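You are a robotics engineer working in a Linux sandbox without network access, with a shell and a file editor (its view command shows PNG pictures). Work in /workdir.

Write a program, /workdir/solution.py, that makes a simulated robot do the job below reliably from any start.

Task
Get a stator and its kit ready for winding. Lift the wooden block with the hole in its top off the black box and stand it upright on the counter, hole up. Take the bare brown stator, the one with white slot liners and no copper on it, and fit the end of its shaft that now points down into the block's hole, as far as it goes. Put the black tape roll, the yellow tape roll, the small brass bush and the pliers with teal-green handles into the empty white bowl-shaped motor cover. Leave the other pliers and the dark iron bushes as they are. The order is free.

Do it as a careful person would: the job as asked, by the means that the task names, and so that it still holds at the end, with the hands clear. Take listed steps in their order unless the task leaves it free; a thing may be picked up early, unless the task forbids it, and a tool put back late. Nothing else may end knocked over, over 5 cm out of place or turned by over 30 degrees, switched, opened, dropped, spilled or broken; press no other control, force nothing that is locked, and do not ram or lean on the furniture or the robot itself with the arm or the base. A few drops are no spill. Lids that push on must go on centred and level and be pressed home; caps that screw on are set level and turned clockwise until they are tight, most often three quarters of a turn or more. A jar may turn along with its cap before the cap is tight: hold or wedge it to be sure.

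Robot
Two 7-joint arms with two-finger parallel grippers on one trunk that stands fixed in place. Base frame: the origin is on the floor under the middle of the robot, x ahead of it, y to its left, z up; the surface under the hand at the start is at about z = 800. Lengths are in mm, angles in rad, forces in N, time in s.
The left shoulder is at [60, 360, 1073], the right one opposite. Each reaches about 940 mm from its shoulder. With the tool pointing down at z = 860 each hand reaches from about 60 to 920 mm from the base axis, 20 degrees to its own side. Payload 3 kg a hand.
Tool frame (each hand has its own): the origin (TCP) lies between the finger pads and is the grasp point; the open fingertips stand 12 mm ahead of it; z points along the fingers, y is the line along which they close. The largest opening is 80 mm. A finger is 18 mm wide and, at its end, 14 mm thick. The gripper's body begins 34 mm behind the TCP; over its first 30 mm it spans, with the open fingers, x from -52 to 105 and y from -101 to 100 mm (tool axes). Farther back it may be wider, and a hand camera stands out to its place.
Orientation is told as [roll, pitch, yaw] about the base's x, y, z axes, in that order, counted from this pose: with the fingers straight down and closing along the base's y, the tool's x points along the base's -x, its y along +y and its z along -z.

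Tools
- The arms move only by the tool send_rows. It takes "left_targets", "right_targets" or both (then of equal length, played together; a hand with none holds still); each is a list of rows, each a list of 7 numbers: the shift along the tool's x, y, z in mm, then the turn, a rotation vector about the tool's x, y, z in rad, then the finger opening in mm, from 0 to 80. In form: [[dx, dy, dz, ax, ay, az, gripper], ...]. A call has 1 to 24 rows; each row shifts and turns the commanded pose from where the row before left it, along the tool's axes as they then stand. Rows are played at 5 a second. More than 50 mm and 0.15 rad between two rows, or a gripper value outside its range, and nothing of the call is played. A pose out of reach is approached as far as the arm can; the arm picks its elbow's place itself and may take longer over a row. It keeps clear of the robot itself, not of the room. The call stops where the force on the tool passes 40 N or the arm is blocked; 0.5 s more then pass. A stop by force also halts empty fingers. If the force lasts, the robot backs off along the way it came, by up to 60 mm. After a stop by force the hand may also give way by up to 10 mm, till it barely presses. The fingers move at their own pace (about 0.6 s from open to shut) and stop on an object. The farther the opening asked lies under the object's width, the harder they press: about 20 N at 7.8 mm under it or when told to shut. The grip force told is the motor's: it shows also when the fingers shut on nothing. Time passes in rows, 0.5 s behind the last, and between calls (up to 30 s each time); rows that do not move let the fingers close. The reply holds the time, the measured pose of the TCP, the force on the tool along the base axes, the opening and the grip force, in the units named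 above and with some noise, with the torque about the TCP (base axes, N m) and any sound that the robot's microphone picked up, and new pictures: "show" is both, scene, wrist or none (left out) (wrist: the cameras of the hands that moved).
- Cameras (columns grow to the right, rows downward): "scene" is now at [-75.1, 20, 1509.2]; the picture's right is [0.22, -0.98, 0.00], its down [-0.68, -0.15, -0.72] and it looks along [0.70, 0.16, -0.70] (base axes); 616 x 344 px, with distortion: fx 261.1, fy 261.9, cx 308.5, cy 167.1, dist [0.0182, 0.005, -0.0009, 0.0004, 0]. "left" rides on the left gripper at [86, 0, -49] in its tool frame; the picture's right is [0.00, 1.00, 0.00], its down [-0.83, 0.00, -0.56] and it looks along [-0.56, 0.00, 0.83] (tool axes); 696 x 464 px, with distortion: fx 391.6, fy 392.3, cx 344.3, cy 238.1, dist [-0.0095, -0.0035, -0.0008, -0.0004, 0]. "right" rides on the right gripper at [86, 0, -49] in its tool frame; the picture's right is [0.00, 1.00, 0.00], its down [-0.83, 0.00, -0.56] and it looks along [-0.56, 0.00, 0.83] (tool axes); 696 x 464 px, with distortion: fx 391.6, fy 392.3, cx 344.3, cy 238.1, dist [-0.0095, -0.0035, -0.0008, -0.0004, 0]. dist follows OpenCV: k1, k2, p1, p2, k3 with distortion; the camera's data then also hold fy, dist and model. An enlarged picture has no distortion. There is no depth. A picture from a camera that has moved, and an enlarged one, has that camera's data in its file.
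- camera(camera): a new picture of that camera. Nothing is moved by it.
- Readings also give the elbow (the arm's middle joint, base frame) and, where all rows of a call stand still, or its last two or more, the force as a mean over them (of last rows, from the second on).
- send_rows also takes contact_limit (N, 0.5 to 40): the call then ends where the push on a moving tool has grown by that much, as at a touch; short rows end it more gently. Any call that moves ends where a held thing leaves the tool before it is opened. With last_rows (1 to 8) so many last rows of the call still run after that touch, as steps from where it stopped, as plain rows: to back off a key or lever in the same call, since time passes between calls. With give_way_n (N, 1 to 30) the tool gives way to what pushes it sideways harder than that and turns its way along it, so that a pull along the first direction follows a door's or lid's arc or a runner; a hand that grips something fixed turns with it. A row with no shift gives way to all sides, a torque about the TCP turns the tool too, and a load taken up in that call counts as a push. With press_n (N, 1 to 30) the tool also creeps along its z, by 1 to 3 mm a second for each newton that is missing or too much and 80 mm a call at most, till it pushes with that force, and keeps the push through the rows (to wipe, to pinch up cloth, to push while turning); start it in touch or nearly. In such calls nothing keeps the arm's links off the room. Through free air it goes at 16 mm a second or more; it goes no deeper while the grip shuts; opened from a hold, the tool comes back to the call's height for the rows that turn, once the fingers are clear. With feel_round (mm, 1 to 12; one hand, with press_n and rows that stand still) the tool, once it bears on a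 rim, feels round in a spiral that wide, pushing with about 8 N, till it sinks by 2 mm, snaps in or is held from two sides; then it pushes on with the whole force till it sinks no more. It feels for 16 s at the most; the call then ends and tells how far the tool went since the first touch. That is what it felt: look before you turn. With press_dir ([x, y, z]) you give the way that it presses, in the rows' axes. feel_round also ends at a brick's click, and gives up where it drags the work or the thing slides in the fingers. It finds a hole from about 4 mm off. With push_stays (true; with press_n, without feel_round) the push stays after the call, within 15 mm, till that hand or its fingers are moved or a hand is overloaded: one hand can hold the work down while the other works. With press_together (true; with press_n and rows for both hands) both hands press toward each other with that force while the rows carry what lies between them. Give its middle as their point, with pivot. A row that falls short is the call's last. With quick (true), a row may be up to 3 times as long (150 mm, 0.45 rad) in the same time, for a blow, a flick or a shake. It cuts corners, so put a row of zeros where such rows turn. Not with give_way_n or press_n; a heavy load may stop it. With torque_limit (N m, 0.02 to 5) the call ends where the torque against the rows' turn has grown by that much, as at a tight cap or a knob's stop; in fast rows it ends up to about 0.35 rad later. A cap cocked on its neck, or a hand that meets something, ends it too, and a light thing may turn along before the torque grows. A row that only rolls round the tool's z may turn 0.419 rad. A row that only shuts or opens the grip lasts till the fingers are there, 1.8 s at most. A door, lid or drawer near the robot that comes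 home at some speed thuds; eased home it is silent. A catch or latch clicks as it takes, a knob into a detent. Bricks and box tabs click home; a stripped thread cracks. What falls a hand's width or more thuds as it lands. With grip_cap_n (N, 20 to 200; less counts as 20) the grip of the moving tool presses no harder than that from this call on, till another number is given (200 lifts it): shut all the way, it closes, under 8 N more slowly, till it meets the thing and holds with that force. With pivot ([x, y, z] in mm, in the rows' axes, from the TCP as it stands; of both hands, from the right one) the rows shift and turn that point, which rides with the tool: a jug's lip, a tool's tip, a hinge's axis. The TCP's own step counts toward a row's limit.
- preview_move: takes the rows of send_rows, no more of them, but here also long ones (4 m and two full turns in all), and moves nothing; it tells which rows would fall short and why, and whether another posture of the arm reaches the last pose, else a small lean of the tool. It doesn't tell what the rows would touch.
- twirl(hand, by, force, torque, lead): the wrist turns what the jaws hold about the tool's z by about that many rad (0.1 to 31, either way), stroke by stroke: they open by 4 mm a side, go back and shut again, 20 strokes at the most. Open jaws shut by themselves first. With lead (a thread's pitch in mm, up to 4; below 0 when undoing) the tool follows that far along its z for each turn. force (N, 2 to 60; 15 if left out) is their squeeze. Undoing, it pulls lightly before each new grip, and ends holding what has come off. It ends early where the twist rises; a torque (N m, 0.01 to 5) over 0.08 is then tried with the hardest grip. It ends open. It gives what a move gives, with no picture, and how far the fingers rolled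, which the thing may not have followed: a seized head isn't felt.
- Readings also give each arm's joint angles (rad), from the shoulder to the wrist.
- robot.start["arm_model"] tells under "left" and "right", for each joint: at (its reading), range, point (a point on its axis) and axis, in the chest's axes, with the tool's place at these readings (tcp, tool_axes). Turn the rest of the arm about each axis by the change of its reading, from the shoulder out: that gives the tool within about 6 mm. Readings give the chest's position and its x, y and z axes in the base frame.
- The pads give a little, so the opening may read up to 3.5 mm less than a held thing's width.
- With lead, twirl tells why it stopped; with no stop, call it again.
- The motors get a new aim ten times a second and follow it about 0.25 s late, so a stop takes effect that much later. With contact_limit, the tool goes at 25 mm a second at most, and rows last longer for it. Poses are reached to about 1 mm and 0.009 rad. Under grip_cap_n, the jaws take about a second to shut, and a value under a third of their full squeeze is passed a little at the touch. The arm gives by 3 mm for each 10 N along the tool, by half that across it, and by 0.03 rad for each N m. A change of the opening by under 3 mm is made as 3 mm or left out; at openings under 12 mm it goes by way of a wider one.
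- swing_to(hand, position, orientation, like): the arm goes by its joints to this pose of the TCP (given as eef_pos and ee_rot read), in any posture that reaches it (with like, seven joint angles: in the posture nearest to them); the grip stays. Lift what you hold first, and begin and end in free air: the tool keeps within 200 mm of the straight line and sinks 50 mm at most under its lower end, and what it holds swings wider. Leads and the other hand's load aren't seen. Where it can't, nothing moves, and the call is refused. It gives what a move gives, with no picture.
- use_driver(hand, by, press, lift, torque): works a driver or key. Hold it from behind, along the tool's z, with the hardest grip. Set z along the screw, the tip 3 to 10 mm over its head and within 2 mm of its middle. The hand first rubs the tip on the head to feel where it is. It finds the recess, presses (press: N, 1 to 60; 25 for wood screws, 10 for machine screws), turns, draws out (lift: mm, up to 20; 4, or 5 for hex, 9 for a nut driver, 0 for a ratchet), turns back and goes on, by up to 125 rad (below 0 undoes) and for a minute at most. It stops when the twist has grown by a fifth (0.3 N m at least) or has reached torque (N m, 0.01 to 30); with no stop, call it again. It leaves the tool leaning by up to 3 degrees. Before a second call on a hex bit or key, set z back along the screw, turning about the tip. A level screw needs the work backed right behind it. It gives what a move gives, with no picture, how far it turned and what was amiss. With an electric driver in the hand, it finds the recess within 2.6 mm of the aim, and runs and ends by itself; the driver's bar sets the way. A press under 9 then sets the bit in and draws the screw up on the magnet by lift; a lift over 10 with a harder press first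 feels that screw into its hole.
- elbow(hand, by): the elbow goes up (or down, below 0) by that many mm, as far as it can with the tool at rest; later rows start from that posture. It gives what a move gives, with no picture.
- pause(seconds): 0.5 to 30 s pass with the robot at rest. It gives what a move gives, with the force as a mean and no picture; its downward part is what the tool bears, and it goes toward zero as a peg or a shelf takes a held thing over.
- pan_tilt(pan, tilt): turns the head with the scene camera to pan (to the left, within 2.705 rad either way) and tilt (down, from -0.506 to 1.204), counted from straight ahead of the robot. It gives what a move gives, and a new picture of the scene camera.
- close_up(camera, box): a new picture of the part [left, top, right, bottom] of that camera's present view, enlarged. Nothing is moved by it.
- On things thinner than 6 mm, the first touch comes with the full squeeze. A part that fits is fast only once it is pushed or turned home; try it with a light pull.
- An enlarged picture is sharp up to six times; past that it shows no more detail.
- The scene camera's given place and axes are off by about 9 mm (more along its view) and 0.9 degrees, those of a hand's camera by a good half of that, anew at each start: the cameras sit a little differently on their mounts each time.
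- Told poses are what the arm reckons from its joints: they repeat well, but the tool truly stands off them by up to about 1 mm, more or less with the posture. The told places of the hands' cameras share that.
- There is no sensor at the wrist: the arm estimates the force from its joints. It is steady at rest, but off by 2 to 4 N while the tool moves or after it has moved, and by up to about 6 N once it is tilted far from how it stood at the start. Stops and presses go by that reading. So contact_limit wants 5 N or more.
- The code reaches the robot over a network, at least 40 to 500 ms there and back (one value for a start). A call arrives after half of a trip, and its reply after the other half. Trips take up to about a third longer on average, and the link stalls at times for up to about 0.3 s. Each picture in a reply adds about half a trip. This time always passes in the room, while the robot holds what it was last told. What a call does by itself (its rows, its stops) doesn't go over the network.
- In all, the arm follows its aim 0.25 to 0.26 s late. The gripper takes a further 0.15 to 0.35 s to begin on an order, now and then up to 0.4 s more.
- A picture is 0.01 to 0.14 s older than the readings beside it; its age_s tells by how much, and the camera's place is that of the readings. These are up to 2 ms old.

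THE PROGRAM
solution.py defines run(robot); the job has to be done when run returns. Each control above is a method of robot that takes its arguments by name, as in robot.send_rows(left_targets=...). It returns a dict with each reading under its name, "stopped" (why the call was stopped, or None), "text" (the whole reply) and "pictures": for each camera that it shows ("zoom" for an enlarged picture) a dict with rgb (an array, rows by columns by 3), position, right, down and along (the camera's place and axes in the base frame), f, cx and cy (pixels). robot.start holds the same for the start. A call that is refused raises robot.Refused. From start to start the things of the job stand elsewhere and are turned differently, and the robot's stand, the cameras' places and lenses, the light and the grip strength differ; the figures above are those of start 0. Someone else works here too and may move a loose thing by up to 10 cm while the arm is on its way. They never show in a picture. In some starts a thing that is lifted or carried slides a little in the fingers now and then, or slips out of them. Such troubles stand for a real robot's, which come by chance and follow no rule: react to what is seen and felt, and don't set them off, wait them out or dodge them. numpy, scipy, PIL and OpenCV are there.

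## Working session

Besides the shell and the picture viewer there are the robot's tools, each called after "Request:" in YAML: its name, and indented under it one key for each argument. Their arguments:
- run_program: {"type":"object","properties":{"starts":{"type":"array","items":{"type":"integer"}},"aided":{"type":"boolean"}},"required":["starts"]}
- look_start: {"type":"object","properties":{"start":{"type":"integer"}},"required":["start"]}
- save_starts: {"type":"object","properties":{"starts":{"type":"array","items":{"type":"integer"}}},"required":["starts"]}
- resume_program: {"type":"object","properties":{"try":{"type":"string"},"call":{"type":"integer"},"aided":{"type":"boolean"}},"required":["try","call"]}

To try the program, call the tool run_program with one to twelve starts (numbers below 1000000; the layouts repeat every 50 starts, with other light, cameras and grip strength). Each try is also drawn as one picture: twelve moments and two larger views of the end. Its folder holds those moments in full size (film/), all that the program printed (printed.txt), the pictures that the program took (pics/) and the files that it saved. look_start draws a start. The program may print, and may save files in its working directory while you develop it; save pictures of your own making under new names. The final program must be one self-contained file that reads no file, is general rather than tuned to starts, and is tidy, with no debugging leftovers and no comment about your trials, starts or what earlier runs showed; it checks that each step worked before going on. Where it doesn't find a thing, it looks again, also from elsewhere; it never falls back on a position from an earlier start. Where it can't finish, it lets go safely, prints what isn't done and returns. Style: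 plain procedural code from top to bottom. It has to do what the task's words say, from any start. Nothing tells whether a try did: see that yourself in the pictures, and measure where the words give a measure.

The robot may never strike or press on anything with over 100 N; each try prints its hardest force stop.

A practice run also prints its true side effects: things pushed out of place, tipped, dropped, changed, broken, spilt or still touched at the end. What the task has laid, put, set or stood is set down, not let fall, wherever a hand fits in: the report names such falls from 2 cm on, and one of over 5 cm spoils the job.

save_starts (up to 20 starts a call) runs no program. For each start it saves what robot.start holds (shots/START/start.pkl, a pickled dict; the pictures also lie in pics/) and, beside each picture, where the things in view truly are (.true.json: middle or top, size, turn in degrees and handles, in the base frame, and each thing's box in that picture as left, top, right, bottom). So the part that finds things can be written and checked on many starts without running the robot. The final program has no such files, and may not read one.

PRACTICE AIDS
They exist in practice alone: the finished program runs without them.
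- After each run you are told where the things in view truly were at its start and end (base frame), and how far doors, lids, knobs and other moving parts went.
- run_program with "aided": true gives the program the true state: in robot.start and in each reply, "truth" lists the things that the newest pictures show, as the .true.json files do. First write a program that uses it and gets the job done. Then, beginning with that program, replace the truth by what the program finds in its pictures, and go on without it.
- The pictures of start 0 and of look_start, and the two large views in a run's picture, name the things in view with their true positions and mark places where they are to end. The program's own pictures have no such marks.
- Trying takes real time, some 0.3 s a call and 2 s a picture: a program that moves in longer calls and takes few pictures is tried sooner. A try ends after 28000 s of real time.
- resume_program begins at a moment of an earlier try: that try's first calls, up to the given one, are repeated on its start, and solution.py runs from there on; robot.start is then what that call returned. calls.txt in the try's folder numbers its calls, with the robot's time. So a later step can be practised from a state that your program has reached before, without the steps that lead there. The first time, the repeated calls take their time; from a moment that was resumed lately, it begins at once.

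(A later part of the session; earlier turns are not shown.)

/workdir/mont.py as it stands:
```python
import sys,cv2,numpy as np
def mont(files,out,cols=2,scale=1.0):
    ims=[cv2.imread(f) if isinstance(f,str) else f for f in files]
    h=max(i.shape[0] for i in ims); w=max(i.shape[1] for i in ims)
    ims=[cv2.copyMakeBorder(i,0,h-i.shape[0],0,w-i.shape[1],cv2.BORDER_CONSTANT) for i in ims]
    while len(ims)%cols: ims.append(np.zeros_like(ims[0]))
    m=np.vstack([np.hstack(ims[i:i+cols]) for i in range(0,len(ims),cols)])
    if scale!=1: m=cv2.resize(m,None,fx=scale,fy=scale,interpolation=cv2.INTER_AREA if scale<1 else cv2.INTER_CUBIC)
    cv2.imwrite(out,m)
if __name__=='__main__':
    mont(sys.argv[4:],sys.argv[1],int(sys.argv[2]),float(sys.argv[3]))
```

```bash
cd /workdir && cat src/40_room.py src/50_look.py
```

```text
# ---------------------------------------------------------------- what stands in the way

def relief(name, thing, grow=0.0):
    """The height of one thing over the counter, on the map's grid."""
    offset = ROOM["grid"] - at_height(thing["at"], COUNTER)
    radius = np.linalg.norm(offset, axis=2)
    top = thing["at"][2] - COUNTER
    if name == "cover":
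        return (radius < RINGS[name][1] + grow) * np.interp(radius, (48, 60), (18, top))
    if name in RINGS:
        return (radius < RINGS[name][1] + 2 + grow) * top
    if name == "stator":
        axis = thing["axis"]
        rise = -(offset @ axis) / axis[2]
        along = np.clip(offset @ axis / (1 - axis[2] ** 2 + 1e-9), 0, SHAFT_ABOVE)
        shaft = np.linalg.norm(offset[..., :2] - along[..., None] * axis[:2], axis=2) < 10 + grow
        core = np.hypot(radius, rise) < CORE_RADIUS + grow + np.maximum(rise, 0) / 3
        return np.maximum(core * np.maximum(top + rise, 1), shaft * (top + SHAFT_ABOVE * axis[2] + 4))
    x, y, _ = np.moveaxis(offset @ turn(UP * thing["yaw"]), 2, 0)
    if name == "pliers":
        half_width = np.interp(x, (10, 60, NOSE), (26, 12, 5)) + grow
        return ((x > HANDLE_LINE[0, 0] - grow) & (x < NOSE + grow) & (np.abs(y) < half_width)) * (top + 8)
    return ((np.abs(x) < BLOCK_HALF[0] + grow) & (np.abs(y) < BLOCK_HALF[1] + grow)) * top


def map_room(views):
    """Map the bare counter and the height of the clutter on it."""
    grid = ROOM["grid"] = level_grid(*WORK_AREA, COUNTER, MAP_CELL)
    seen = np.array([warp(view, view["room"], grid) > 0.99 for view in views])
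    wood = seen & [cv2.blur(warp(view, colour_match(view, "counter"), grid), (2, 2)) > 0.5 for view in views]
    logs = np.ma.array([warp(view, view["log"], grid) for view in views], mask=np.repeat(~seen[..., None], 3, 3))
    logs -= np.ma.median((logs - np.ma.median(logs, 0)).reshape(len(views), -1, 3), 1)[:, None, None]
    offsets = np.abs(logs - np.ma.median(logs, 0)).max(3).filled(1)
    agree = np.array([cv2.blur(offset, (3, 3)) < 0.08 for offset in offsets])
    flat = ndimage.binary_opening(agree.sum(0) >= np.maximum(3, 0.5 * seen.sum(0)), np.ones((7, 7)))
    bare = wood.sum(0) >= np.maximum(2, 0.4 * seen.sum(0))
    extent = np.zeros(bare.shape, np.uint8)
    cells = np.argwhere(ndimage.binary_opening(bare, np.ones((25, 25))))[:, ::-1]
    if len(cells):
        cv2.fillConvexPoly(extent, cv2.convexHull(np.vstack([cells, cells + [0, len(grid)]]).astype(np.int32)), 1)
    inner = cv2.erode(extent, np.ones((7, 7)))

    # The air between a camera and ground that it sees is free; where only other things are seen is clutter.
    free, barred = np.zeros((2, MAP_LEVELS, *bare.shape), np.uint8)
    for view, sees, ground in zip(views, seen, (wood & (offsets < 0.2)) | (agree & flat)):
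        eye = camera_pose(view)[0]
        foot = (eye[:2] - WORK_AREA[0]) / MAP_CELL
        sight = (sees.astype(np.uint8) + ndimage.binary_opening(ground, np.ones((3, 3)))) * inner
        for level in range(MAP_LEVELS):
            k = (eye[2] - COUNTER) / (eye[2] - COUNTER - (level + 0.5) * MAP_STEP)
            spread = np.array([[k, 0, (1 - k) * foot[1]], [0, k, (1 - k) * foot[0]]])
            through = cv2.warpAffine(sight, spread, sight.shape[::-1], flags=cv2.INTER_NEAREST | cv2.WARP_INVERSE_MAP)
            free[level] += through == 2
            barred[level] += through == 1
    clutter = np.zeros(bare.shape)
    for level in range(MAP_LEVELS):
        borne = (clutter == level * MAP_STEP) | (level * MAP_STEP < 60)
        clutter[borne & (free[level] == 0) & (barred[level] >= 2)] = (level + 1) * MAP_STEP
    for name, thing in THINGS.items():
        under = relief(name, thing, 7.0) > 0
        clutter[under] = 0
        bare |= under & (name in KIT)
    ROOM.update(bare=ndimage.binary_closing(bare, np.ones((3, 3))) & (extent > 0), clutter=clutter)


def heights(skip, margin):
    """The height of all but one thing over the counter, each grown by the margin."""
    top = np.max([ROOM["clutter"]] + [relief(name, thing) for name, thing in THINGS.items() if name != skip], 0)
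    top = cv2.dilate(top, disc(margin / MAP_CELL))
    return top + margin * (top > 0)


def sinking(points, top):
    """How far each point lies under the mapped surface."""
    cells = np.clip(np.rint((points[..., :2] - WORK_AREA[0]) / MAP_CELL).astype(int), 0, np.array(top.shape) - 1)
    return COUNTER + top[cells[..., 0], cells[..., 1]] - points[..., 2]


def box_points(x, y, z, step=9.0):
    axes = [np.linspace(low, high, int(abs(high - low) / step) + 2) for low, high in (x, y)]
    return np.array(list(itertools.product(*axes, z)), float)


def hand_points(opening):
    """Points on the fingers, the gripper's body, its camera and the wrist, in the tool's axes."""
    parts = [box_points((-26, 26), (-101, 101), (-34,)), box_points((-33, 33), (-103, 103), (-60, -100), 20),
             box_points((-52, -30), (-25, 25), (-39, -78)), box_points((70, 105), (-17, 17), (-34, -60)),
             box_points((33, 70), (-6, 6), (-58,)), box_points((-50, 50), (-50, 50), (-110, -160), 20)]
    for side in (-1, 1):
        near = side * opening / 2
        parts += [box_points((-9, 9), (near, near + side * 14), (FINGERTIP,), 5),
                  box_points((-11, 11), (near + side * 14, near + side * 26), (-22,), 6)]
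    return np.vstack(parts)


def crowding(pose, points, tops):
    """0 where the points have ample room in this pose; over 4 where they touch something."""
    spots = pose[0] + points @ pose[1].T
    depths = [ramp(sinking(spots, top), 0, 8) for top in tops]
    return sum(weight * (depth.max() + 10 * depth.mean()) for weight, depth in zip((6, 1.5, 0.5), depths))


def margins(skip):
    return [heights(skip, margin) for margin in (0.0, 5.0, 12.5)]
# ---------------------------------------------------------------- going about and looking

def travel(robot, hand, goal, load=None):
    """Go to the pose just high enough to clear everything; load holds a carried thing's points in the tool's axes."""
    park(robot, OTHER[hand])
    step = 40.0 if load is None else 28.0
    path = [tool_pose(hand)] + poses_between(hand, tool_pose(hand), goal, 0.8 * step, 0.125)
    z = np.array([position[2] for position, _ in path])
    if "clutter" in ROOM:
        points = hand_points(80) if load is None else np.vstack([hand_points(NOW[hand + "_finger_gap"]), load])
        top = np.maximum(heights(None, 12.5), 20)
        z += [max(sinking(position + points @ axes.T, top).max() + 5, 0) for position, axes in path]
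        z[:-1] = ndimage.maximum_filter1d(z, 3)[:-1]
        z = np.minimum(np.maximum.accumulate(z), np.maximum.accumulate(z[::-1])[::-1])
    easing = [shifted(path[0], rise * UP) for rise in (2, 6, 14) if load is not None and rise < z[0] - path[0][0][2]]
    path = [(at_height(position, level), axes) for (position, axes), level in zip(path, z)]
    return move(robot, hand, easing + path + [goal], step) is None and short_of(hand, goal) < 25


def park(robot, hand):
    rest = np.array([400.0, 430.0 * SIDE[hand], COUNTER + 440]), tool_axes(0)
    if short_of(hand, rest) > 25:
        position, axes = tool_pose(hand)
        move(robot, hand, [(at_height(position, max(position[2], COUNTER + 250)), axes), rest])


def look(robot, hand):
    picture = note(robot.camera(camera=hand))["pictures"][hand]
    return make_view(hand, picture, tool_pose(hand), NOW[hand + "_finger_gap"])


def within_reach(hand, position, axes):
    """The pose, drawn as far toward the arm's easy range as it has to be."""
    easy = at_height(SHOULDER[hand] + [380, 0, 0], position[2])
    for place in np.linspace(position, easy, 31):
        if strain(hand, place, axes) < 1.8:
            break
    return place, axes


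def view_pose(target, yaw, slant, height=440.0):
    """The pose from which a hand's camera looks down at the target."""
    axes = tool_axes(yaw, CAMERA_SLANT - slant)
    return at_height(target, COUNTER + height) - heading(yaw) * height * np.tan(slant) - axes @ CAMERA_PLACE, axes


def look_at(robot, hand, target, yaw, slant):
    OPENING[hand] = 80.0
    travel(robot, hand, within_reach(hand, *view_pose(target, yaw, slant)))
    return look(robot, hand)


def look_from_three_sides(robot, target):
    hand = min(SIDE, key=lambda h: apart(SHOULDER[h], target) + 0.3 * apart(tool_pose(h)[0], target))
    return [look_at(robot, hand, target, yaw, slant) for yaw, slant in ((1.2, 0.4), (0.0, 0.25), (-1.2, 0.4))]


def look_round(robot, front):
    """Pictures of the whole counter from both hands; front is the x of its near edge."""
    return [look_at(robot, hand, (front + x, y), yaw, slant) for hand, x, y, yaw, slant in ROUND]


def survey(robot):
    """Calibrate the cameras, find the things and map the counter."""
    first = look_at(robot, "right", (520, -120), 0.0, 0.2)
    grid = level_grid(*WORK_AREA, COUNTER, MAP_CELL)
    wood = cv2.blur(warp(first, colour_match(first, "counter"), grid), (5, 5)) > 0.5
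    wood = ndimage.binary_opening(wood, np.ones((15, 15)))
    ROOM["front"] = grid[np.argmax(wood.sum(1) > 0.5 * wood.sum(1).max()), 0, 0]
    views = [first] + look_round(robot, ROOM["front"])
    calibrate(views)
    for view in views:
        view["room"] = past_fingers(view)
    for name in LEAST_SCORE:
        remember(name, find(views, name, WORK_AREA))
    map_room(views)


def remember(name, thing):
    THINGS.pop(name, None)
    if thing:
        THINGS[name] = thing
        LAST_SEEN[name] = thing["at"]
        if name == "block" and not on_counter(thing):
            THINGS.setdefault("box", {"at": at_height(thing["at"], COUNTER + BOX_HEIGHT), "yaw": thing["yaw"]})
    return thing


def on_counter(block):
    return block["at"][2] < COUNTER + 2 * BLOCK_HALF[2] + 10


def locate(robot, name):
    """Where the thing is. If that isn't known, look near where it last was, from several sides, then all round."""
    if name not in THINGS and name in LAST_SEEN:
        last = LAST_SEEN[name]
        if remember(name, find(look_from_three_sides(robot, last), name, around(last, 220))):
            THINGS[name]["unmoved"] = apart(THINGS[name]["at"], last) < 4
    if name not in THINGS:
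        LAST_SEEN.pop(name, None)
        remember(name, find(look_round(robot, ROOM["front"] + 60), name, WORK_AREA))
    return THINGS.get(name)


def spot_with_load(robot, hand, name, poses, load):
    """Look for the thing past what the hand carries, from one pose after the other; returns the view that shows it."""
    for pose in poses:
        travel(robot, hand, pose, load)
        if not holds(hand):
            return None
        view = look(robot, hand)
        position, axes = view["tool"]
        if name == "block":
            cv2.fillConvexPoly(view["room"], cv2.convexHull(project(view, position + load @ axes.T)).astype(np.int32), 0)
        seen = find([view], name, around(LAST_SEEN[name], 110))
        if seen:
            remember(name, seen)
            return view
    return remember(name, None)
```

```bash
cd /workdir && cat src/60_job.py
```

```text
# ---------------------------------------------------------------- taking hold and letting go

def grasp_pose(name, thing, yaw, pitch, side):
    """The tool's pose on the thing. For the block and the pliers, yaw counts from their own, and side
    tells which wall of the hole or which handle is taken."""
    position, axes = thing["at"] - 9 * UP, tool_axes(yaw, pitch)
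    if name == "stator":
        return thing["at"] + (SHAFT_ABOVE - 29) * thing["axis"], turn(lean_of(thing["axis"])) @ axes
    if name == "block":
        axes = tool_axes(thing["yaw"] + yaw)
        return position + side * axes[:, 1] * (BLOCK_HALF[1] + HOLE_RADIUS) / 2, axes
    if name == "black tape":
        position -= axes[:, 1] * BERTHS[name][1]
    if name == "pliers":
        handle = handle_points(0, thing["spread"])[9] * [1, side, 1]
        position = thing["at"] + attitude(thing["yaw"], thing["pitch"], thing["roll"]) @ handle
        slope = thing["pitch"] * ramp(position[2] - COUNTER, 15, 35)
        axes = attitude(thing["yaw"] - side * thing["spread"] / 2, slope) @ axes
    tip = np.abs(axes[2]) @ [9, GRIPS[name][0] / 2 + 14, FINGERTIP]
    return at_height(position, max(position[2], COUNTER + tip + (0.5 if name == "pliers" else 2))), axes


def tried_before(pose):
    return sum(apart(position, pose[0]) < 15 and np.trace(axes.T @ pose[1]) > 2.7 for position, axes in BLOCKED)


def onward_cost(name, hand, yaw, pitch):
    """How hard it is for this hand to bring the thing to where it belongs."""
    if name == "stator":
        hole = THINGS["block"]["at"]
        return strain(hand, hole + 160 * UP, tool_axes(easy_yaw(hand, hole)))
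    if name == "pliers":
        return min([cost for cost, _ in berths(hand, name, np.zeros(3), tool_axes(yaw, pitch).T)] + [np.inf])
    return 0.003 * apart(THINGS["cover"]["at"], SHOULDER[hand]) if name in KIT else 0.0


def plan_grasp(name):
    """The crowding, hand, yaw, pitch and side of the easiest way to take the thing."""
    thing = THINGS[name]
    yaws, sides = ((0.0, np.pi), (-1, 1)) if "yaw" in thing else (np.arange(-np.pi, np.pi, np.pi / 12), (0,))
    pitches = (0.0, -0.15, 0.15, -0.3, 0.3) if name in KIT else (0.0,)
    points, tops = hand_points(GRIPS[name][0]), margins(name)
    line_of_sight = np.linspace(0.2, 1, 15)[:, None] * (CAMERA_PLACE - [0, 0, 55])
    plans = []
    for hand, yaw, pitch in itertools.product(SIDE, yaws, pitches):
        onward = onward_cost(name, hand, yaw, pitch)
        for side in sides:
            pose = grasp_pose(name, thing, yaw, pitch, side)
            cost = onward + strain(hand, *pose) / 2 + strain(hand, *shifted(pose, 130 * UP)) / 2
            cost += 3 * abs(pitch) + 3 * tried_before(pose)
            if name == "pliers":
                cost += 3 * (yaw > 0) + 15 * abs(pitch) + 20 * side * thing["roll"]
            if np.isfinite(cost):
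                tight = crowding(pose, points, tops)
                hidden = sinking(pose[0] + line_of_sight @ pose[1].T, tops[1]).max() > 0
                plans.append((cost + tight + hidden, tight, hand, yaw, pitch, side))
    return min(plans)[1:] if plans else None


def same_place(name, thing, seen):
    """Whether the thing still lies as it did; if so, the closer look is counted in."""
    if not seen or apart(seen["at"], thing["at"]) > 8:
        return False
    if "yaw" in thing:
        sides = 2 if name == "block" else 1
        change = wrapped(sides * (seen["yaw"] - thing["yaw"])) / sides
        if abs(change) > 0.15:
            return False
        thing["yaw"] += change / 2
    thing["at"] = (thing["at"] + seen["at"]) / 2
    return thing.get("axis", UP) @ seen.get("axis", UP) > 0.995


def grip(robot, hand, name, pose):
    """Go down to the pose and shut the fingers; tells whether they hold something of the right width."""
    _, least, most = GRIPS[name]
    return feel_to(robot, hand, pose, 7) < 8 and least < set_fingers(robot, hand, 0) < most


def take(robot, name):
    """Come down on the thing, looking twice on the way, and grip it. Returns the hand, or None."""
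    thing = locate(robot, name)
    plan = thing and plan_grasp(name)
    if not plan:
        return None
    _, hand, *way = plan
    back = thing.get("axis", UP)
    OPENING[hand] = 80.0
    above = shifted(grasp_pose(name, thing, *way), 130 * back)
    travel(robot, hand, above)
    for distance in (55.0, 45.0 if name == "stator" else 28.0):
        if not same_place(name, thing, find_again(look(robot, hand), name, thing)) and not thing.get("unmoved"):
            break
        OPENING[hand] = GRIPS[name][0]
        pose = grasp_pose(name, thing, *way)
        move(robot, hand, [shifted(pose, distance * back)], step=25)
    else:
        if settle(robot, hand, shifted(pose, distance * back)) and grip(robot, hand, name, pose):
            return hand
        set_fingers(robot, hand, GRIPS[name][0])
        BLOCKED.append(pose)
    move(robot, hand, [shifted(tool_pose(hand), 40 * back), above])
    remember(name, None)
    return None


def in_hand(hand, points):
    position, axes = tool_pose(hand)
    return (np.asarray(points) - position) @ axes


def let_go(robot, hand, opening):
    set_fingers(robot, hand, opening)
    pose = tool_pose(hand)
    move(robot, hand, [shifted(pose, -way * pose[1][:, 2]) for way in (8, 20, 40, 110)])


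def put_back(robot, hand, name, home, load, tipping=()):
    """Set the thing down where it was taken. If it has left the fingers, it is to be looked for under them."""
    if holds(hand):
        travel(robot, hand, shifted(home, 30 * UP), load)
    if holds(hand):
        feel_to(robot, hand, home, 14)
        BLOCKED.append(home)
        move(robot, hand, [shifted(pose, tool_pose(hand)[0] - home[0]) for pose in tipping])
    else:
        print(f"The {name} slipped out of the fingers.")
    LAST_SEEN[name] = tool_pose(hand)[0]
    let_go(robot, hand, GRIPS[name][0])


# ---------------------------------------------------------------- the kit

def berths(hand, name, middle, lie):
    """Costs and poses within reach for letting go inside the cover; middle and lie place the thing in the tool."""
    cover, found = THINGS["cover"]["at"], []
    tilts = (0.42, 0.3, 0.52, 0.62) if name == "pliers" else (0.0, -0.15, 0.15, -0.3, 0.3, 0.45)
    for yaw, tilt in itertools.product(np.arange(-np.pi, np.pi, np.pi / 18), tilts):
        axes = attitude(yaw, tilt) @ lie.T
        if name == "pliers":
            place = cover + heading(yaw) * (47 - NOSE * np.cos(tilt))
            place[2] = max(cover[2] + 8, COUNTER + 14 + NOSE * np.sin(tilt))
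            cost = 6 * abs(tilt - 0.42) + 1 - np.cos(yaw - ROOM.get("nose", yaw))
        else:
            angle, out = BERTHS[name]
            wanted = heading(ROOM["nose"] + angle)
            way = axes[:, 1] if name == "black tape" else heading(yaw) * np.sign(heading(yaw) @ wanted + 1e-6)
            place = at_height(cover + out * way, COUNTER + 32)
            cost = 2 * np.arccos(-axes[2, 2].clip(-1)) + abs(tilt) + 2 * (1 - way @ wanted)
        pose = place - axes @ middle, axes
        cost += strain(hand, *pose) / 2 + strain(hand, *shifted(pose, 80 * UP)) / 2 + 5 * tried_before(pose)
        if np.isfinite(cost):
            found.append((cost, pose))
    return found


def plan_berth(hand, name, middle, lie):
    """Of the berths, the one that is easiest and leaves the hand most room; None if there is none."""
    points, tops = hand_points(GRIPS[name][2]), margins("cover")
    rim, plans = relief("cover", THINGS["cover"]), [(np.inf, None)]
    for cost, pose in berths(hand, name, middle, lie):
        cost += 0.2 * max(sinking(pose[0] + points @ pose[1].T, rim).max(), 0)
        plans.append((cost + crowding(pose, points, tops) / 2, pose))
    return min(plans, key=lambda plan: plan[0])[1]


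def lookouts_over(hand, berth):
    """Poses near the berth, one over the other, from which the hand's camera sees the cover."""
    cover, yaw = THINGS["cover"]["at"], coordinates(hand, *berth)[5]
    poses = []
    for rise, ahead in ((60, 5), (190, 70)):
        position = at_height((berth[0] + cover) / 2 + ahead * heading(yaw), cover[2] + rise)
        poses.append(within_reach(hand, position, tool_axes(yaw)))
    return poses


def let_go_in_cover(robot, hand, name):
    """Open bit by bit while rising. The black roll has a finger in its hole: feel that it doesn't hang there."""
    pose, gap = tool_pose(hand), max(NOW[hand + "_finger_gap"], GRIPS[name][1])
    for extra in (7, 10, 13):
        set_fingers(robot, hand, gap + extra)
        move(robot, hand, [shifted(pose, 6 * UP)])
        set_fingers(robot, hand, gap + extra + 8)
        move(robot, hand, [shifted(pose, 32 * UP)], step=10)
        if name != "black tape" or set_fingers(robot, hand, 0) < 4:
            break
        feel_to(robot, hand, pose, 6)
    let_go(robot, hand, gap + 18)


def lies_in_cover(robot, hand, name, place):
    """Whether the thing that was let go at this place is inside the cover."""
    cover = remember("cover", find([look(robot, hand)], "cover", around(THINGS["cover"]["at"], 110)))
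    cover = cover or locate(robot, "cover")
    LAST_SEEN[name] = place
    if cover and name == "pliers":
        pliers = locate(robot, name)
        if not pliers:
            return False
        place = pliers["at"] + attitude(pliers["yaw"], pliers["pitch"])[:, 0] * (NOSE + HANDLE_LINE[0, 0]) / 2
    return bool(cover) and apart(place, cover["at"]) < 50 and place[2] < cover["at"][2] + 5


def put_away(robot, name):
    """Put one thing of the kit into the cover; tells whether it is there."""
    if not locate(robot, "cover"):
        return False
    if "nose" not in ROOM:
        plan = "pliers" in THINGS and plan_grasp("pliers")
        berth = plan and plan_berth(plan[1], "pliers", np.zeros(3), tool_axes(*plan[2:4]).T)
        ROOM["nose"] = bearing(THINGS["cover"]["at"] - berth[0]) if berth else 0.0
    hand = take(robot, name)
    if not hand:
        return False
    thing, home = THINGS.pop(name), tool_pose(hand)
    if name == "pliers":
        lie = attitude(thing["yaw"], thing["pitch"], thing["roll"] / 2)
        centre, underside = thing["at"], box_points((HANDLE_LINE[0, 0], NOSE), (-26, 26), (-14,))
    else:
        outer, height = RINGS[name][1:]
        lie = attitude(coordinates(hand, *home)[5])
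        centre, underside = thing["at"] - height / 2 * UP, box_points((-outer, outer), (-outer, outer), (-height,))
    load, middle = in_hand(hand, centre + underside @ lie.T), in_hand(hand, centre)
    for _ in range(4):
        cover = THINGS["cover"]["at"]
        berth = holds(hand) and plan_berth(hand, name, middle, home[1].T @ lie)
        if not berth or not spot_with_load(robot, hand, "cover", lookouts_over(hand, berth), load):
            break
        if apart(THINGS["cover"]["at"], cover) > 8:
            continue
        berth = shifted(berth, THINGS["cover"]["at"] - cover)
        if not move(robot, hand, [shifted(berth, 42 * UP)], step=25):
            if feel_to(robot, hand, shifted(berth, -12 * UP), 6) < 42:
                position, axes = tool_pose(hand)
                let_go_in_cover(robot, hand, name)
                return lies_in_cover(robot, hand, name, position + axes @ middle)
        BLOCKED.append(berth)
    put_back(robot, hand, name, home, load)
    return False


# ---------------------------------------------------------------- the block

def plan_stand(hand, block):
    """Where to stand the held block: on bare counter, well away from its edges and from all else."""
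    def room(mask):
        return cv2.distanceTransform(mask.astype(np.uint8), cv2.DIST_L2, 5) * MAP_CELL

    needed = [relief(name, thing) > 0 for name, thing in THINGS.items() if name != "box"]
    clear = room(ROOM["bare"] & (heights(None, 0.0) <= MAP_STEP))
    aside = room(~np.any(needed + [np.zeros(clear.shape)], 0))
    position, axes = tool_pose(hand)
    plans = []
    for spin in (0.0, np.pi / 2, -np.pi / 2, np.pi / 4, -np.pi / 4):
        footprint = box_points(*[(-half, half) for half in BLOCK_HALF[:2]], (0,), 4) @ attitude(block["yaw"] + spin).T
        kernel = (stencil(footprint[:, :2], 1.0, MAP_CELL) > 0).astype(np.uint8)
        least = cv2.erode(clear, kernel, borderValue=0)
        score = np.minimum(least, 40) + 0.25 * np.minimum(cv2.erode(aside, kernel), 110) - 4 * abs(spin)
        score -= 0.02 * np.linalg.norm(ROOM["grid"] - block["at"], axis=2)
        best, spot = peak(np.where(least > 8, score, -np.inf), ROOM["grid"])
        pose = spot + 2 * BLOCK_HALF[2] * UP + attitude(spin) @ (position - block["at"]), attitude(spin) @ axes
        plans.append((best - 3 * strain(hand, *pose), pose))
    best, pose = max(plans, key=lambda plan: plan[0])
    return pose if np.isfinite(best) else None


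def stand_block(robot):
    """Lift the block with one finger in its hole and one on its side, and stand it on the counter."""
    block = locate(robot, "block")
    if not block or on_counter(block):
        return bool(block)
    hand = take(robot, "block")
    if not hand:
        return False
    block, home = THINGS.pop("block"), tool_pose(hand)
    underside = box_points(*[(-half, half) for half in BLOCK_HALF[:2]], (-2 * BLOCK_HALF[2],))
    load = in_hand(hand, block["at"] + underside @ attitude(block["yaw"]).T)
    goal = plan_stand(hand, block)
    if goal and travel(robot, hand, shifted(goal, 22 * UP), load) and holds(hand):
        if feel_to(robot, hand, shifted(goal, -6 * UP), 14) < 24:
            let_go(robot, hand, GRIPS["block"][0])
            LAST_SEEN["block"] = goal[0]
            block = remember("block", find([look(robot, hand)], "block", around(goal[0], 40)))
            return bool(block) and on_counter(block)
    put_back(robot, hand, "block", home, load)
    return False


# ---------------------------------------------------------------- the stator

def upright_stator(view, near):
    """The stator where it hangs or stands about upright, the middle of its upper face at or under that point."""
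    places = np.concatenate([level_grid(*around(near, 13), near[2] + dz, 2.5).reshape(-1, 3) for dz in (4, -4, -12, -20)])
    stator = fit_stator([view], places, [np.zeros(3)])
    return stator if stator["score"] > LEAST_SCORE["stator"] else None


def seen_seated(robot, hand, block):
    """The stator, if the hand's camera shows its shaft so far in the hole that its core rests on the block."""
    stator = upright_stator(look(robot, hand), block["at"] + (CORE_THICKNESS + 12) * UP)
    if stator and apart(stator["at"], block["at"]) < HOLE_RADIUS and stator["axis"][2] > 0.99:
        if abs(stator["at"][2] - block["at"][2] - CORE_THICKNESS) < 5:
            return stator
    return None


def lookouts_beside(hand, toward, hang):
    """Poses on one side of the block from which the camera sees its hole past the hanging stator."""
    hole = THINGS["block"]["at"]
    way, middle = bearing(toward - hole), easy_yaw(hand, hole)
    yaw = middle + min((wrapped(way + side * 1.3 - middle) for side in (-1, 1)), key=abs)
    return [(hole + (hang + 40) * UP + out * heading(way), tool_axes(yaw)) for out in (145, 205, 85)]


def seat_stator(robot):
    """Take the stator by its upper shaft, raise it on its lower end, and sink that into the hole as far as it goes."""
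    hand = locate(robot, "block") and take(robot, "stator")
    if not hand:
        return False
    stator, (position, axes) = THINGS.pop("stator"), tool_pose(hand)
    end = stator["at"] - SHAFT_BELOW * stator["axis"]
    face = in_hand(hand, stator["at"])
    swings = [turn(-share * lean_of(stator["axis"])) for share in np.linspace(0, 1, 11)]
    raising = [(end + swing @ (position - end), swing @ axes) for swing in swings]
    core = box_points((-CORE_RADIUS, CORE_RADIUS), (-CORE_RADIUS, CORE_RADIUS), (0, CORE_THICKNESS + 10))
    load = face + np.vstack([core[np.hypot(*core.T[:2]) < CORE_RADIUS + 3], [0, 0, SHAFT_BELOW + 15]])
    move(robot, hand, raising[1:])
    for _ in range(4):
        lookouts = lookouts_beside(hand, end, face[2] + SHAFT_BELOW)
        view = holds(hand) and spot_with_load(robot, hand, "block", lookouts, load)
        held = view and upright_stator(view, view["tool"][0] + view["tool"][1] @ face)
        if not held:
            break
        block, face = THINGS["block"], in_hand(hand, held["at"])
        axes = turn(-lean_of(held["axis"])) @ tool_pose(hand)[1]
        mouth = block["at"] + SHAFT_BELOW * UP - axes @ face, axes
        move(robot, hand, [shifted(mouth, 25 * UP)], step=20)
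        if holds(hand) and settle(robot, hand, shifted(mouth, 25 * UP)):
            feel_to(robot, hand, shifted(mouth, -SHAFT_BELOW * UP), 14)
            if seen_seated(robot, hand, block):
                let_go(robot, hand, GRIPS["stator"][0])
                LAST_SEEN["stator"] = block["at"]
                return bool(remember("stator", seen_seated(robot, hand, block)))
        if holds(hand):
            move(robot, hand, [shifted(mouth, 40 * UP)], step=15)
    put_back(robot, hand, "stator", raising[-1], load, raising[-2::-1])
    return False


# ---------------------------------------------------------------- the job

def do_step(robot, name):
    """Try one step until it has worked, or until its thing is nowhere to be found."""
    for _ in range(7):
        if stand_block(robot) if name == "block" else seat_stator(robot) if name == "stator" else put_away(robot, name):
            return True
        if name not in LAST_SEEN or (name in KIT and "cover" not in LAST_SEEN):
            break
    return False


def run(robot):
    for store in (NOW, ROOM, THINGS, LAST_SEEN, BLOCKED):
        store.clear()
    note(robot.start)
    for hand in SIDE:
        OPENING[hand], MOUNT[hand] = 80.0, np.zeros(6)
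    survey(robot)
    done = set()
    early = [name for name in BERTHS if name in THINGS and "cover" in THINGS and (plan_grasp(name) or [9])[0] < 2.5]
    for name in (*early, "block", "stator", *KIT):
        if name not in done and (name != "stator" or "block" in done) and do_step(robot, name):
            done.add(name)
    for hand in SIDE:
        park(robot, hand)
    missing = [name for name in ("block", "stator", *KIT) if name not in done]
    print("Not done: " + ", ".join(missing) if missing else "All done.")
```

```bash
cd /workdir && ls && ls tries 2>/dev/null | tail -30; cat debug_tail.py; cat ev.sh lg.sh; grep -l "slipped" -r */*/printed.txt | head -40
```

```text
base.py
build.sh
calib_dev.py
debug_tail.py
dev.py
ed.py
ev.sh
geo.py
lg.sh
mont.py
only.sh
pics
runs
shots
solution.py
src
src_v1
src_v2
src_v3
start0
sv.py
t1.py
t10.py
t11.py
t12.py
t2.py
t3.py
t4.py
t5.py
t6.py
t7.py
t8.py
t9.py
tab.py
v


# DEBUG
import pickle as _pk, time as _tm
_LOG = open('log.txt', 'w'); _N = [0]
_TN = {'black tape': 'insulating tape roll', 'yellow tape': 'yellow tape roll', 'bush': 'brass shaft bush', 'cover': 'spare cover', 'block': 'wooden stator stand', 'stator': 'bare stator', 'pliers': 'teal nose pliers'}
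def _f(x):
    if isinstance(x, dict): return '{' + ' '.join(f'{k}={_f(v)}' for k, v in x.items()) + '}' if 'rgb' not in x else 'view%s' % x.get('n')
    if isinstance(x, np.ndarray) and x.shape == (3, 3): return 'rpy' + _f(Rotation.from_matrix(x @ FINGERS_DOWN).as_euler('xyz'))
    if isinstance(x, np.ndarray) and x.size > 9: return 'arr'
    if isinstance(x, (np.ndarray, list, tuple)): return '[' + ','.join(_f(v) for v in x) + ']'
    if isinstance(x, (float, np.floating)): return '%.2f' % x if abs(x) < 4 else '%.1f' % x
    return str(x) if isinstance(x, (str, int, bool, np.bool_, type(None))) else ''
def _log(*a): print('%.0f' % NOW.get('time_s', 0), *a, file=_LOG, flush=True)
def _truth(name):
    for t in NOW.get('truth') or []:
        if t['name'] == _TN.get(name): return 'TRUE %s %s %s' % (t.get('centre', t.get('top')), t.get('yaw'), t.get('tilt'))
    return ''
_WAS = {}; _HELD = {}
def _watch(r):
    for t in r.get('truth') or []:
        if 'centre' not in t or 'handle' in t['name'] or 'wound' in t['name'] or 'iron' in t['name']: continue
        n = t['name']; c = np.array(t['centre'], float); h = _HELD.get(n)
        if h and OPENING[h] > 0: _HELD.pop(n); _WAS.pop(n, None); h = None; _log('  FREE', n, _f(c), t.get('yaw'), t.get('tilt'))
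        key = (in_hand(h, c) if h else c)
        if n in _WAS and np.linalg.norm(key - _WAS[n]) < (2.5 if h else 4): continue
        if n in _WAS: _log('  SLID' if h else '  MOVED', n, _f(_WAS[n]), _f(key), t.get('yaw'), t.get('tilt'), _f(c) if h else '')
        _WAS[n] = key
def _wrap(n):
    g = globals()[n]
    def w(*a, **k):
        r = g(*a, **k); extra = ''
        if n == 'look':
            _N[0] += 1; r['n'] = _N[0]
            _pk.dump({'view': {q: r[q] for q in ('hand', 'tool', 'opening', 'eye', 'axes', 'focal', 'centre', 'dist')}, 'jpg': cv2.imencode('.png', r['rgb'])[1], 'truth': NOW.get('truth')}, open('view%03d.pkl' % _N[0], 'wb')); return r
        if n == 'calibrate': _pk.dump(dict(MOUNT), open('mount.pkl', 'wb')); extra = _f(MOUNT)
        if n == 'map_room': _pk.dump(({q: v for q, v in ROOM.items() if q != 'grid'}, dict(THINGS)), open('room.pkl', 'wb'))
        if n == 'move':
            if r: _log('  STOP', a[1], r[:90], _f(tool_pose(a[1])[0]), NOW[a[1] + '_contact_force'])
            return r
        if n == 'note':
            s = [l for l in r.get('text', '').split('\n') if 'sound' in l or 'heard' in l]
            if s: _log('  SOUND', s)
            _watch(r)
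            return r
        if n in ('feel_to', 'set_fingers', 'travel'): extra = _f(tool_pose(a[1])[0]) + ' F' + _f(NOW[a[1] + '_contact_force']) + ' gap %.1f' % NOW[a[1] + '_finger_gap']
        if n in ('find', 'find_again'): extra = _truth(a[1])
        if n == 'take' and r: _HELD[_TN[a[1]]] = r; _WAS.pop(_TN[a[1]], None); _watch(NOW)
        if n in ('find', 'calibrate', 'map_room') and len(a[0]) > 2: a = ([a[0][0], a[0][-1]],) + a[1:]
        if n == 'upright_stator': extra = _truth('stator')
        _log(n, _f([x for x in a if x is not a[0] or not hasattr(x, 'send_rows')][:2 if n in ('find', 'travel', 'find_again', 'plan_berth') else 1 if n == 'grip_flat' else 4]), '->', _f(r), extra)
        return r
    globals()[n] = w
for _n in 'look calibrate map_room move note feel_to set_fingers travel find find_again lies_in_cover upright_stator plan_grasp plan_berth plan_stand take put_away stand_block seat_stator'.split(): _wrap(_n)
_run = run
_ONLY = None
if _ONLY:
    _do = do_step
    def do_step(robot, name): return name in _ONLY and _do(robot, name)
def run(robot):
    _run(robot)
    if 'cover' in LAST_SEEN: look_at(robot, 'right', LAST_SEEN['cover'] + [-90, -110, 0], 0.0, 0.4); park(robot, 'right')
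    _log('cpu', _tm.process_time())
#!/bin/bash
# events of a run
for d in $(ls -dv runs/$1_start*); do echo "== $d $(tail -1 $d/printed.txt)"; grep -E "SLID|MOVED|SOUND|> None|> False|force on the tool passed|blocked" $d/log.txt | grep -v -E "calibrate|map_room|MOVED.*,8[123][0-9].0\] \[.*,8[23][0-9].0\]" | cut -c1-${3:-130} | head -${2:-12}; done
lg () 
{ 
    awk -v a=$2 -v b=$3 '$1>=a && $1<=b' runs/$1/log.txt | grep -v -E "travel.*True|STOP.*as was asked" | cut -c1-${4:-170}
}
runs/009_start0/printed.txt
runs/010_start3/printed.txt
runs/010_start8/printed.txt
runs/011_start1/printed.txt
runs/011_start21/printed.txt
runs/012_start21/printed.txt
runs/012_start3/printed.txt
runs/012_start7/printed.txt
runs/012_start8/printed.txt
runs/016_start19/printed.txt
runs/016_start22/printed.txt
runs/016_start8/printed.txt
```

View /workdir/start0/pics/000_scene.png

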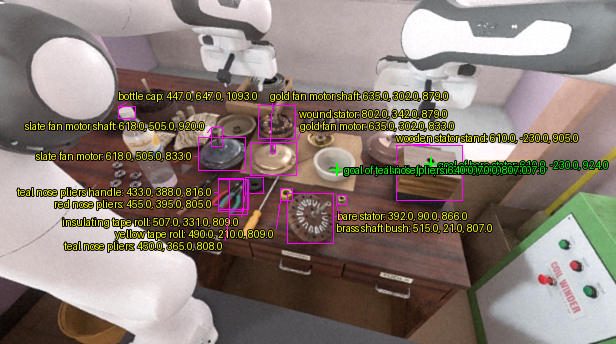

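```bash
cd /workdir && for d in runs/01[2-6]_start*; do if grep -q "left the tool" $d/log.txt; then echo "== $d $(tail -1 $d/printed.txt)"; grep -E "^[0-9]+ take .*(left|right)|left the tool|SLID|FREE|SOUND" $d/log.txt | grep -B2 -A3 "left the tool" | cut -c1-190; fi; done | head -150
```

```text
== runs/012_start21 All done.
189 take [block] -> right 
194   SLID wooden stator stand [-1.42,-35.2,41.4] [-5.4,-10.6,67.7] -106.0 0 [425.0,-225.0,850.0]
194   STOP right stopped in row 20 (right hand): the held thing left the tool; the commanded pose is now th [414.4,-230.0,917.7] [-0.1, 1.0, -0.7]
196   FREE wooden stator stand [425.0,-225.0,850.0] -106.0 0
218 take [stator] -> right 
236   FREE bare stator [426.0,-225.0,931.0] -152.0 0
== runs/012_start3 All done.
267   SOUND ['heard: thud']
267   SLID teal nose pliers [-48.0,-9.5,5.4] [-46.9,6.1,136.6] -18.0 164 [463.0,256.0,814.0]
267   STOP right stopped in row 13 (right hand): the held thing left the tool; the commanded pose is now th [416.6,262.3,950.8] [-1.8, -1.6, 2.0]
272   SLID teal nose pliers [-46.9,6.1,136.6] [253.9,66.1,240.6] -18.0 164 [463.0,256.0,814.0]
274   FREE teal nose pliers [463.0,256.0,814.0] -18.0 164
306 take [pliers] -> left 
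309   SOUND ['heard: thud']
309   SLID teal nose pliers [-50.9,8.5,0.30] [-37.5,-20.0,100.0] -14.0 0 [464.0,204.0,807.0]
309   STOP left stopped in row 8 (left hand): the held thing left the tool; the commanded pose is now the  [436.9,234.3,907.8] [0.0, 1.9, -0.8]
311   FREE teal nose pliers [464.0,204.0,807.0] -14.0 0
416 take [pliers] -> left 
420   SLID teal nose pliers [-47.4,-9.2,5.5] [-47.3,-9.1,9.1] -61.0 0 [589.0,43.0,913.0]
== runs/012_start7 Not done: pliers
261 take [pliers] -> left 
263   SLID teal nose pliers [-49.9,-8.7,5.3] [-59.3,-8.2,75.7] -14.0 25 [458.0,330.0,808.0]
263   STOP left stopped in row 7 (left hand): the held thing left the tool; the commanded pose is now the  [399.2,343.0,883.4] [0.3, 1.5, 0.2]
265   FREE teal nose pliers [458.0,328.0,807.0] -13.0 15
288 take [pliers] -> left 
290   SLID teal nose pliers [-48.2,-8.7,6.5] [-47.0,-17.7,52.4] -13.0 15 [456.0,322.0,807.0]
290   STOP left stopped in row 5 (left hand): the held thing left the tool; the commanded pose is now the  [413.6,347.3,860.2] [1.0, 0.4, 1.1]
291   FREE teal nose pliers [456.0,322.0,807.0] -13.0 15
322 take [pliers] -> left 
323   SLID teal nose pliers [-47.7,-9.2,7.0] [-47.8,-19.2,55.5] -11.0 14 [455.0,314.0,807.0]
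323   STOP left stopped in row 5 (left hand): the held thing left the tool; the commanded pose is now the  [412.3,341.2,863.3] [0.1, 0.7, 0.3]
325   FREE teal nose pliers [455.0,314.0,807.0] -11.0 14
358 take [pliers] -> left 
360   SLID teal nose pliers [-47.9,-9.6,9.5] [-45.7,8.3,106.7] 6.0 20 [459.0,333.0,808.0]
360   STOP left stopped in row 7 (left hand): the held thing left the tool; the commanded pose is now the  [411.9,330.4,914.4] [0.1, 1.0, 0.3]
366   SLID teal nose pliers [-45.7,8.3,106.7] [355.4,-17.2,245.3] 6.0 20 [459.0,333.0,808.0]
367   FREE teal nose pliers [459.0,333.0,808.0] 6.0 20
406 take [pliers] -> left 
408   SLID teal nose pliers [-46.5,-8.8,6.2] [-49.2,-5.8,73.5] 4.0 22 [461.0,340.0,808.0]
408   STOP left stopped in row 6 (left hand): the held thing left the tool; the commanded pose is now the  [412.0,336.6,881.8] [-0.6, -0.3, 0.1]
410   FREE teal nose pliers [461.0,340.0,808.0] 4.0 22
433 take [pliers] -> left 
435   SLID teal nose pliers [-45.9,-9.6,6.1] [-54.3,-17.8,91.8] 0.0 18 [469.0,337.0,807.0]
435   STOP left stopped in row 7 (left hand): the held thing left the tool; the commanded pose is now the  [414.0,344.6,899.8] [0.7, 0.9, -0.2]
437   FREE teal nose pliers [469.0,337.0,807.0] 0.0 18
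== runs/012_start8 All done.
156 take [bush] -> left 
158   SLID brass shaft bush [-1.19,-0.04,6.5] [5.2,-2.09,107.9] 99.0 0 [633.0,-64.0,807.0]
158   STOP left stopped in row 7 (left hand): the held thing left the tool; the commanded pose is now the  [635.8,-67.6,914.9] [-0.3, 0.4, 0.4]
160   FREE brass shaft bush [633.0,-64.0,807.0] 99.0 0
186 take [bush] -> left 
201   FREE brass shaft bush [790.0,59.0,831.0] -157.0 49
== runs/016_start19 All done.
220   SLID bare stator [-0.13,0.22,45.3] [-7.6,0.68,49.1] -84.0 5 [442.0,135.0,873.0]
221   SLID bare stator [-7.6,0.68,49.1] [-49.8,15.1,89.1] -85.0 31 [431.0,173.0,866.0]
222   STOP right stopped in row 5 (right hand): the held thing left the tool; the commanded pose is now the [443.6,122.3,954.4] [2.8, 1.5, 0.4]
224   FREE bare stator [431.0,173.0,866.0] -86.0 31
259 take [stator] -> right 
280   FREE bare stator [504.0,-228.0,931.0] -163.0 0
== runs/016_start22 All done.
146 take [bush] -> left 
148   SLID brass shaft bush [-1.04,-0.06,7.3] [-27.7,-29.5,39.4] -64.0 0 [506.0,-100.0,807.0]
149   STOP left stopped in row 7 (left hand): the held thing left the tool; the commanded pose is now the  [537.1,-74.6,846.2] [0.6, 0.4, -0.3]
151   FREE brass shaft bush [506.0,-100.0,807.0] -64.0 0
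175 take [bush] -> left 
186   FREE brass shaft bush [667.0,31.0,820.0] 29.0 131
209 take [block] -> right 
211   SLID wooden stator stand [-1.44,-35.4,40.6] [-1.01,-36.3,116.5] -90.0 0 [659.0,-231.0,905.0]
212   STOP right stopped in row 6 (right hand): the held thing left the tool; the commanded pose is now the [622.7,-231.9,1021.5] [-2.2, -1.8, 0.5]
214   FREE wooden stator stand [659.0,-231.0,905.0] -90.0 0
237 take [block] -> right 
247   FREE wooden stator stand [500.0,-226.0,850.0] -90.0 0
--
293 take [pliers] -> left 
295   SLID teal nose pliers [-47.2,9.0,3.62] [-41.3,11.9,61.9] -5.0 17 [498.0,362.0,807.0]
296   STOP left stopped in row 6 (left hand): the held thing left the tool; the commanded pose is now the  [455.8,352.9,868.7] [-1.2, 2.1, -0.8]
298   FREE teal nose pliers [498.0,362.0,807.0] -5.0 17
328 take [pliers] -> left 
329   SLID teal nose pliers [-48.2,9.4,4.6] [-37.8,13.1,82.2] -1.0 0 [494.0,356.0,806.0]
331   STOP left stopped in row 7 (left hand): the held thing left the tool; the commanded pose is now the  [455.6,345.6,887.8] [0.9, 2.8, -1.8]
332   FREE teal nose pliers [494.0,356.0,806.0] -1.0 0
360 take [pliers] -> left 
373   SLID teal nose pliers [-48.4,9.7,6.4] [-47.1,9.3,3.67] 48.0 19 [685.0,44.0,856.0]
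== runs/016_start8 All done.
89 take [yellow tape] -> left 
92   SLID yellow tape roll [-0.80,0.23,5.5] [9.7,1.29,66.7] -84.0 0 [691.0,211.0,809.0]
93   STOP left stopped in row 5 (left hand): the held thing left the tool; the commanded pose is now the  [690.0,211.3,876.4] [1.1, -0.7, 0.3]
95   FREE yellow tape roll [691.0,211.0,809.0] -84.0 0
123 take [yellow tape] -> left 
137   FREE yellow tape roll [862.0,87.0,823.0] -107.0 25
--
241 take [block] -> right 
246   SLID wooden stator stand [-0.22,-35.8,40.2] [-8.7,-41.4,93.0] -173.0 0 [640.0,-145.0,850.0]
248   STOP right stopped in row 23 (right hand): the held thing left the tool; the commanded pose is now th [628.6,-103.8,941.3] [-1.4, -0.8, -1.2]
251   FREE wooden stator stand [640.0,-145.0,850.0] -173.0 0
277 take [stator] -> right 
298   FREE bare stator [642.0,-144.0,931.0] -119.0 0
```

```bash
cd /workdir && cat dev.py sv.py ed.py; ls runs | tr '\n' ' '; ls runs/016_start8 | head -20; du -sh runs; df -h . | tail -1; nproc; free -g | head -2
```

```text
import pickle,glob,os,time,sys
for f in sorted(glob.glob('/workdir/src/*.py')): exec(compile(open(f).read(),f,'exec'))
from mont import mont
np.set_printoptions(precision=2,suppress=True,linewidth=200)
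STARTS=[0,3,5,8,20,21,37,39]
def load(s,run='008',recal=False):
    D=pickle.load(open(f'runs/{run}_start{s}/views.pkl','rb'))
    V=[make_view(d['hand'],d['pic'],d['pose'],80) for d in D]
    f=f'v/mount_{run}_{s}.pkl'
    if os.path.exists(f) and not recal: MOUNT.update(pickle.load(open(f,'rb')))
    else:
        MOUNT.update(left=np.zeros(6),right=np.zeros(6)); calibrate(V); pickle.dump(dict(MOUNT),open(f,'wb'))
    T={}
    for d in D:
        for t in d['truth']: T[t['name']]=np.array(t.get('centre',t.get('top')))
    return V,T
def lv(f,h):
    d=pickle.load(open(f,'rb')); NOW.update(d['S']); v=make_view(h,d['pic'],tool_pose(h),NOW[h+'_finger_gap']); add_layers(v); return v
def rv(run,n,layers=True):
    d=pickle.load(open(f'runs/{run}/view{n:03d}.pkl','rb'))
    if os.path.exists(f'runs/{run}/mount.pkl'): MOUNT.update(pickle.load(open(f'runs/{run}/mount.pkl','rb')))
    v=dict(d['view']); v['rgb']=cv2.imdecode(d['jpg'],cv2.IMREAD_COLOR); v['truth']=d['truth']
    if layers: add_layers(v)
    return v
def show(run,ns,out,cols=3,scale=0.7):
    fs=[]
    for n in ns:
        v=rv(run,n,False); im=np.ascontiguousarray(v['rgb'][...,::-1]); cv2.putText(im,str(n),(5,25),0,0.9,(0,255,255),2); f=f'v/_t{n}.png'; cv2.imwrite(f,im); fs.append(f)
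    mont(fs,out,cols,scale)
    for f in fs: os.remove(f)

def add_layers(v):
    v['log']=np.log(cv2.GaussianBlur(v['rgb'].astype(np.float32), (0, 0), 0.7) + 8); v['room']=past_fingers(v)
exec(open('/workdir/dev.py').read())
show(sys.argv[1],[int(a) for a in sys.argv[4:]],'v/s.png',int(sys.argv[2]),float(sys.argv[3]))
def sub(f, a, b, n=1):
    p='/workdir/src/'+f if not f.startswith('/') else f
    s=open(p).read(); assert s.count(a)>=1, (f, a[:60]); assert n!=1 or s.count(a)==1, ('many', f, a[:60])
    open(p,'w').write(s.replace(a,b))
def setdef(f, name, new):
    import re
    p='/workdir/src/'+f; s=open(p).read()
    m=re.search(r'^def %s\(.*?(?=^def |^# -----|\Z)'%name, s, re.S|re.M); assert m, name
    open(p,'w').write(s[:m.start()]+(new.strip('\n')+'\n\n\n' if new.strip() else '')+s[m.end():])
002_start1 004_start0 005_start0 006_start0 007_start0 008_start0 008_start20 008_start21 008_start3 008_start37 008_start39 008_start5 008_start8 009_start0 010_start0 010_start3 010_start8 011_start1 011_start13 011_start2 011_start20 011_start21 011_start4 011_start5 011_start7 012_start1 012_start21 012_start23 012_start3 012_start7 012_start8 013_start1 013_start21 013_start3 013_start5 013_start7 013_start8 014_start1 014_start21 014_start3 014_start5 014_start7 015_start10 015_start11 015_start12 015_start14 015_start15 015_start16 015_start17 015_start6 015_start8 015_start9 016_start11 016_start18 016_start19 016_start22 016_start24 016_start25 016_start26 016_start27 016_start6 016_start8 calls.txt
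film
film.png
log.txt
mount.pkl
pics
printed.txt
room.pkl
solution.py
view001.pkl
view002.pkl
view003.pkl
view004.pkl
view005.pkl
view006.pkl
view007.pkl
view008.pkl
view009.pkl
view010.pkl
view011.pkl
2.4G	runs
/dev/vda        252G  3.9G   78G   5% /
2
               total        used        free      shared  buff/cache   available
Mem:               3           0           3           0           0           3
```

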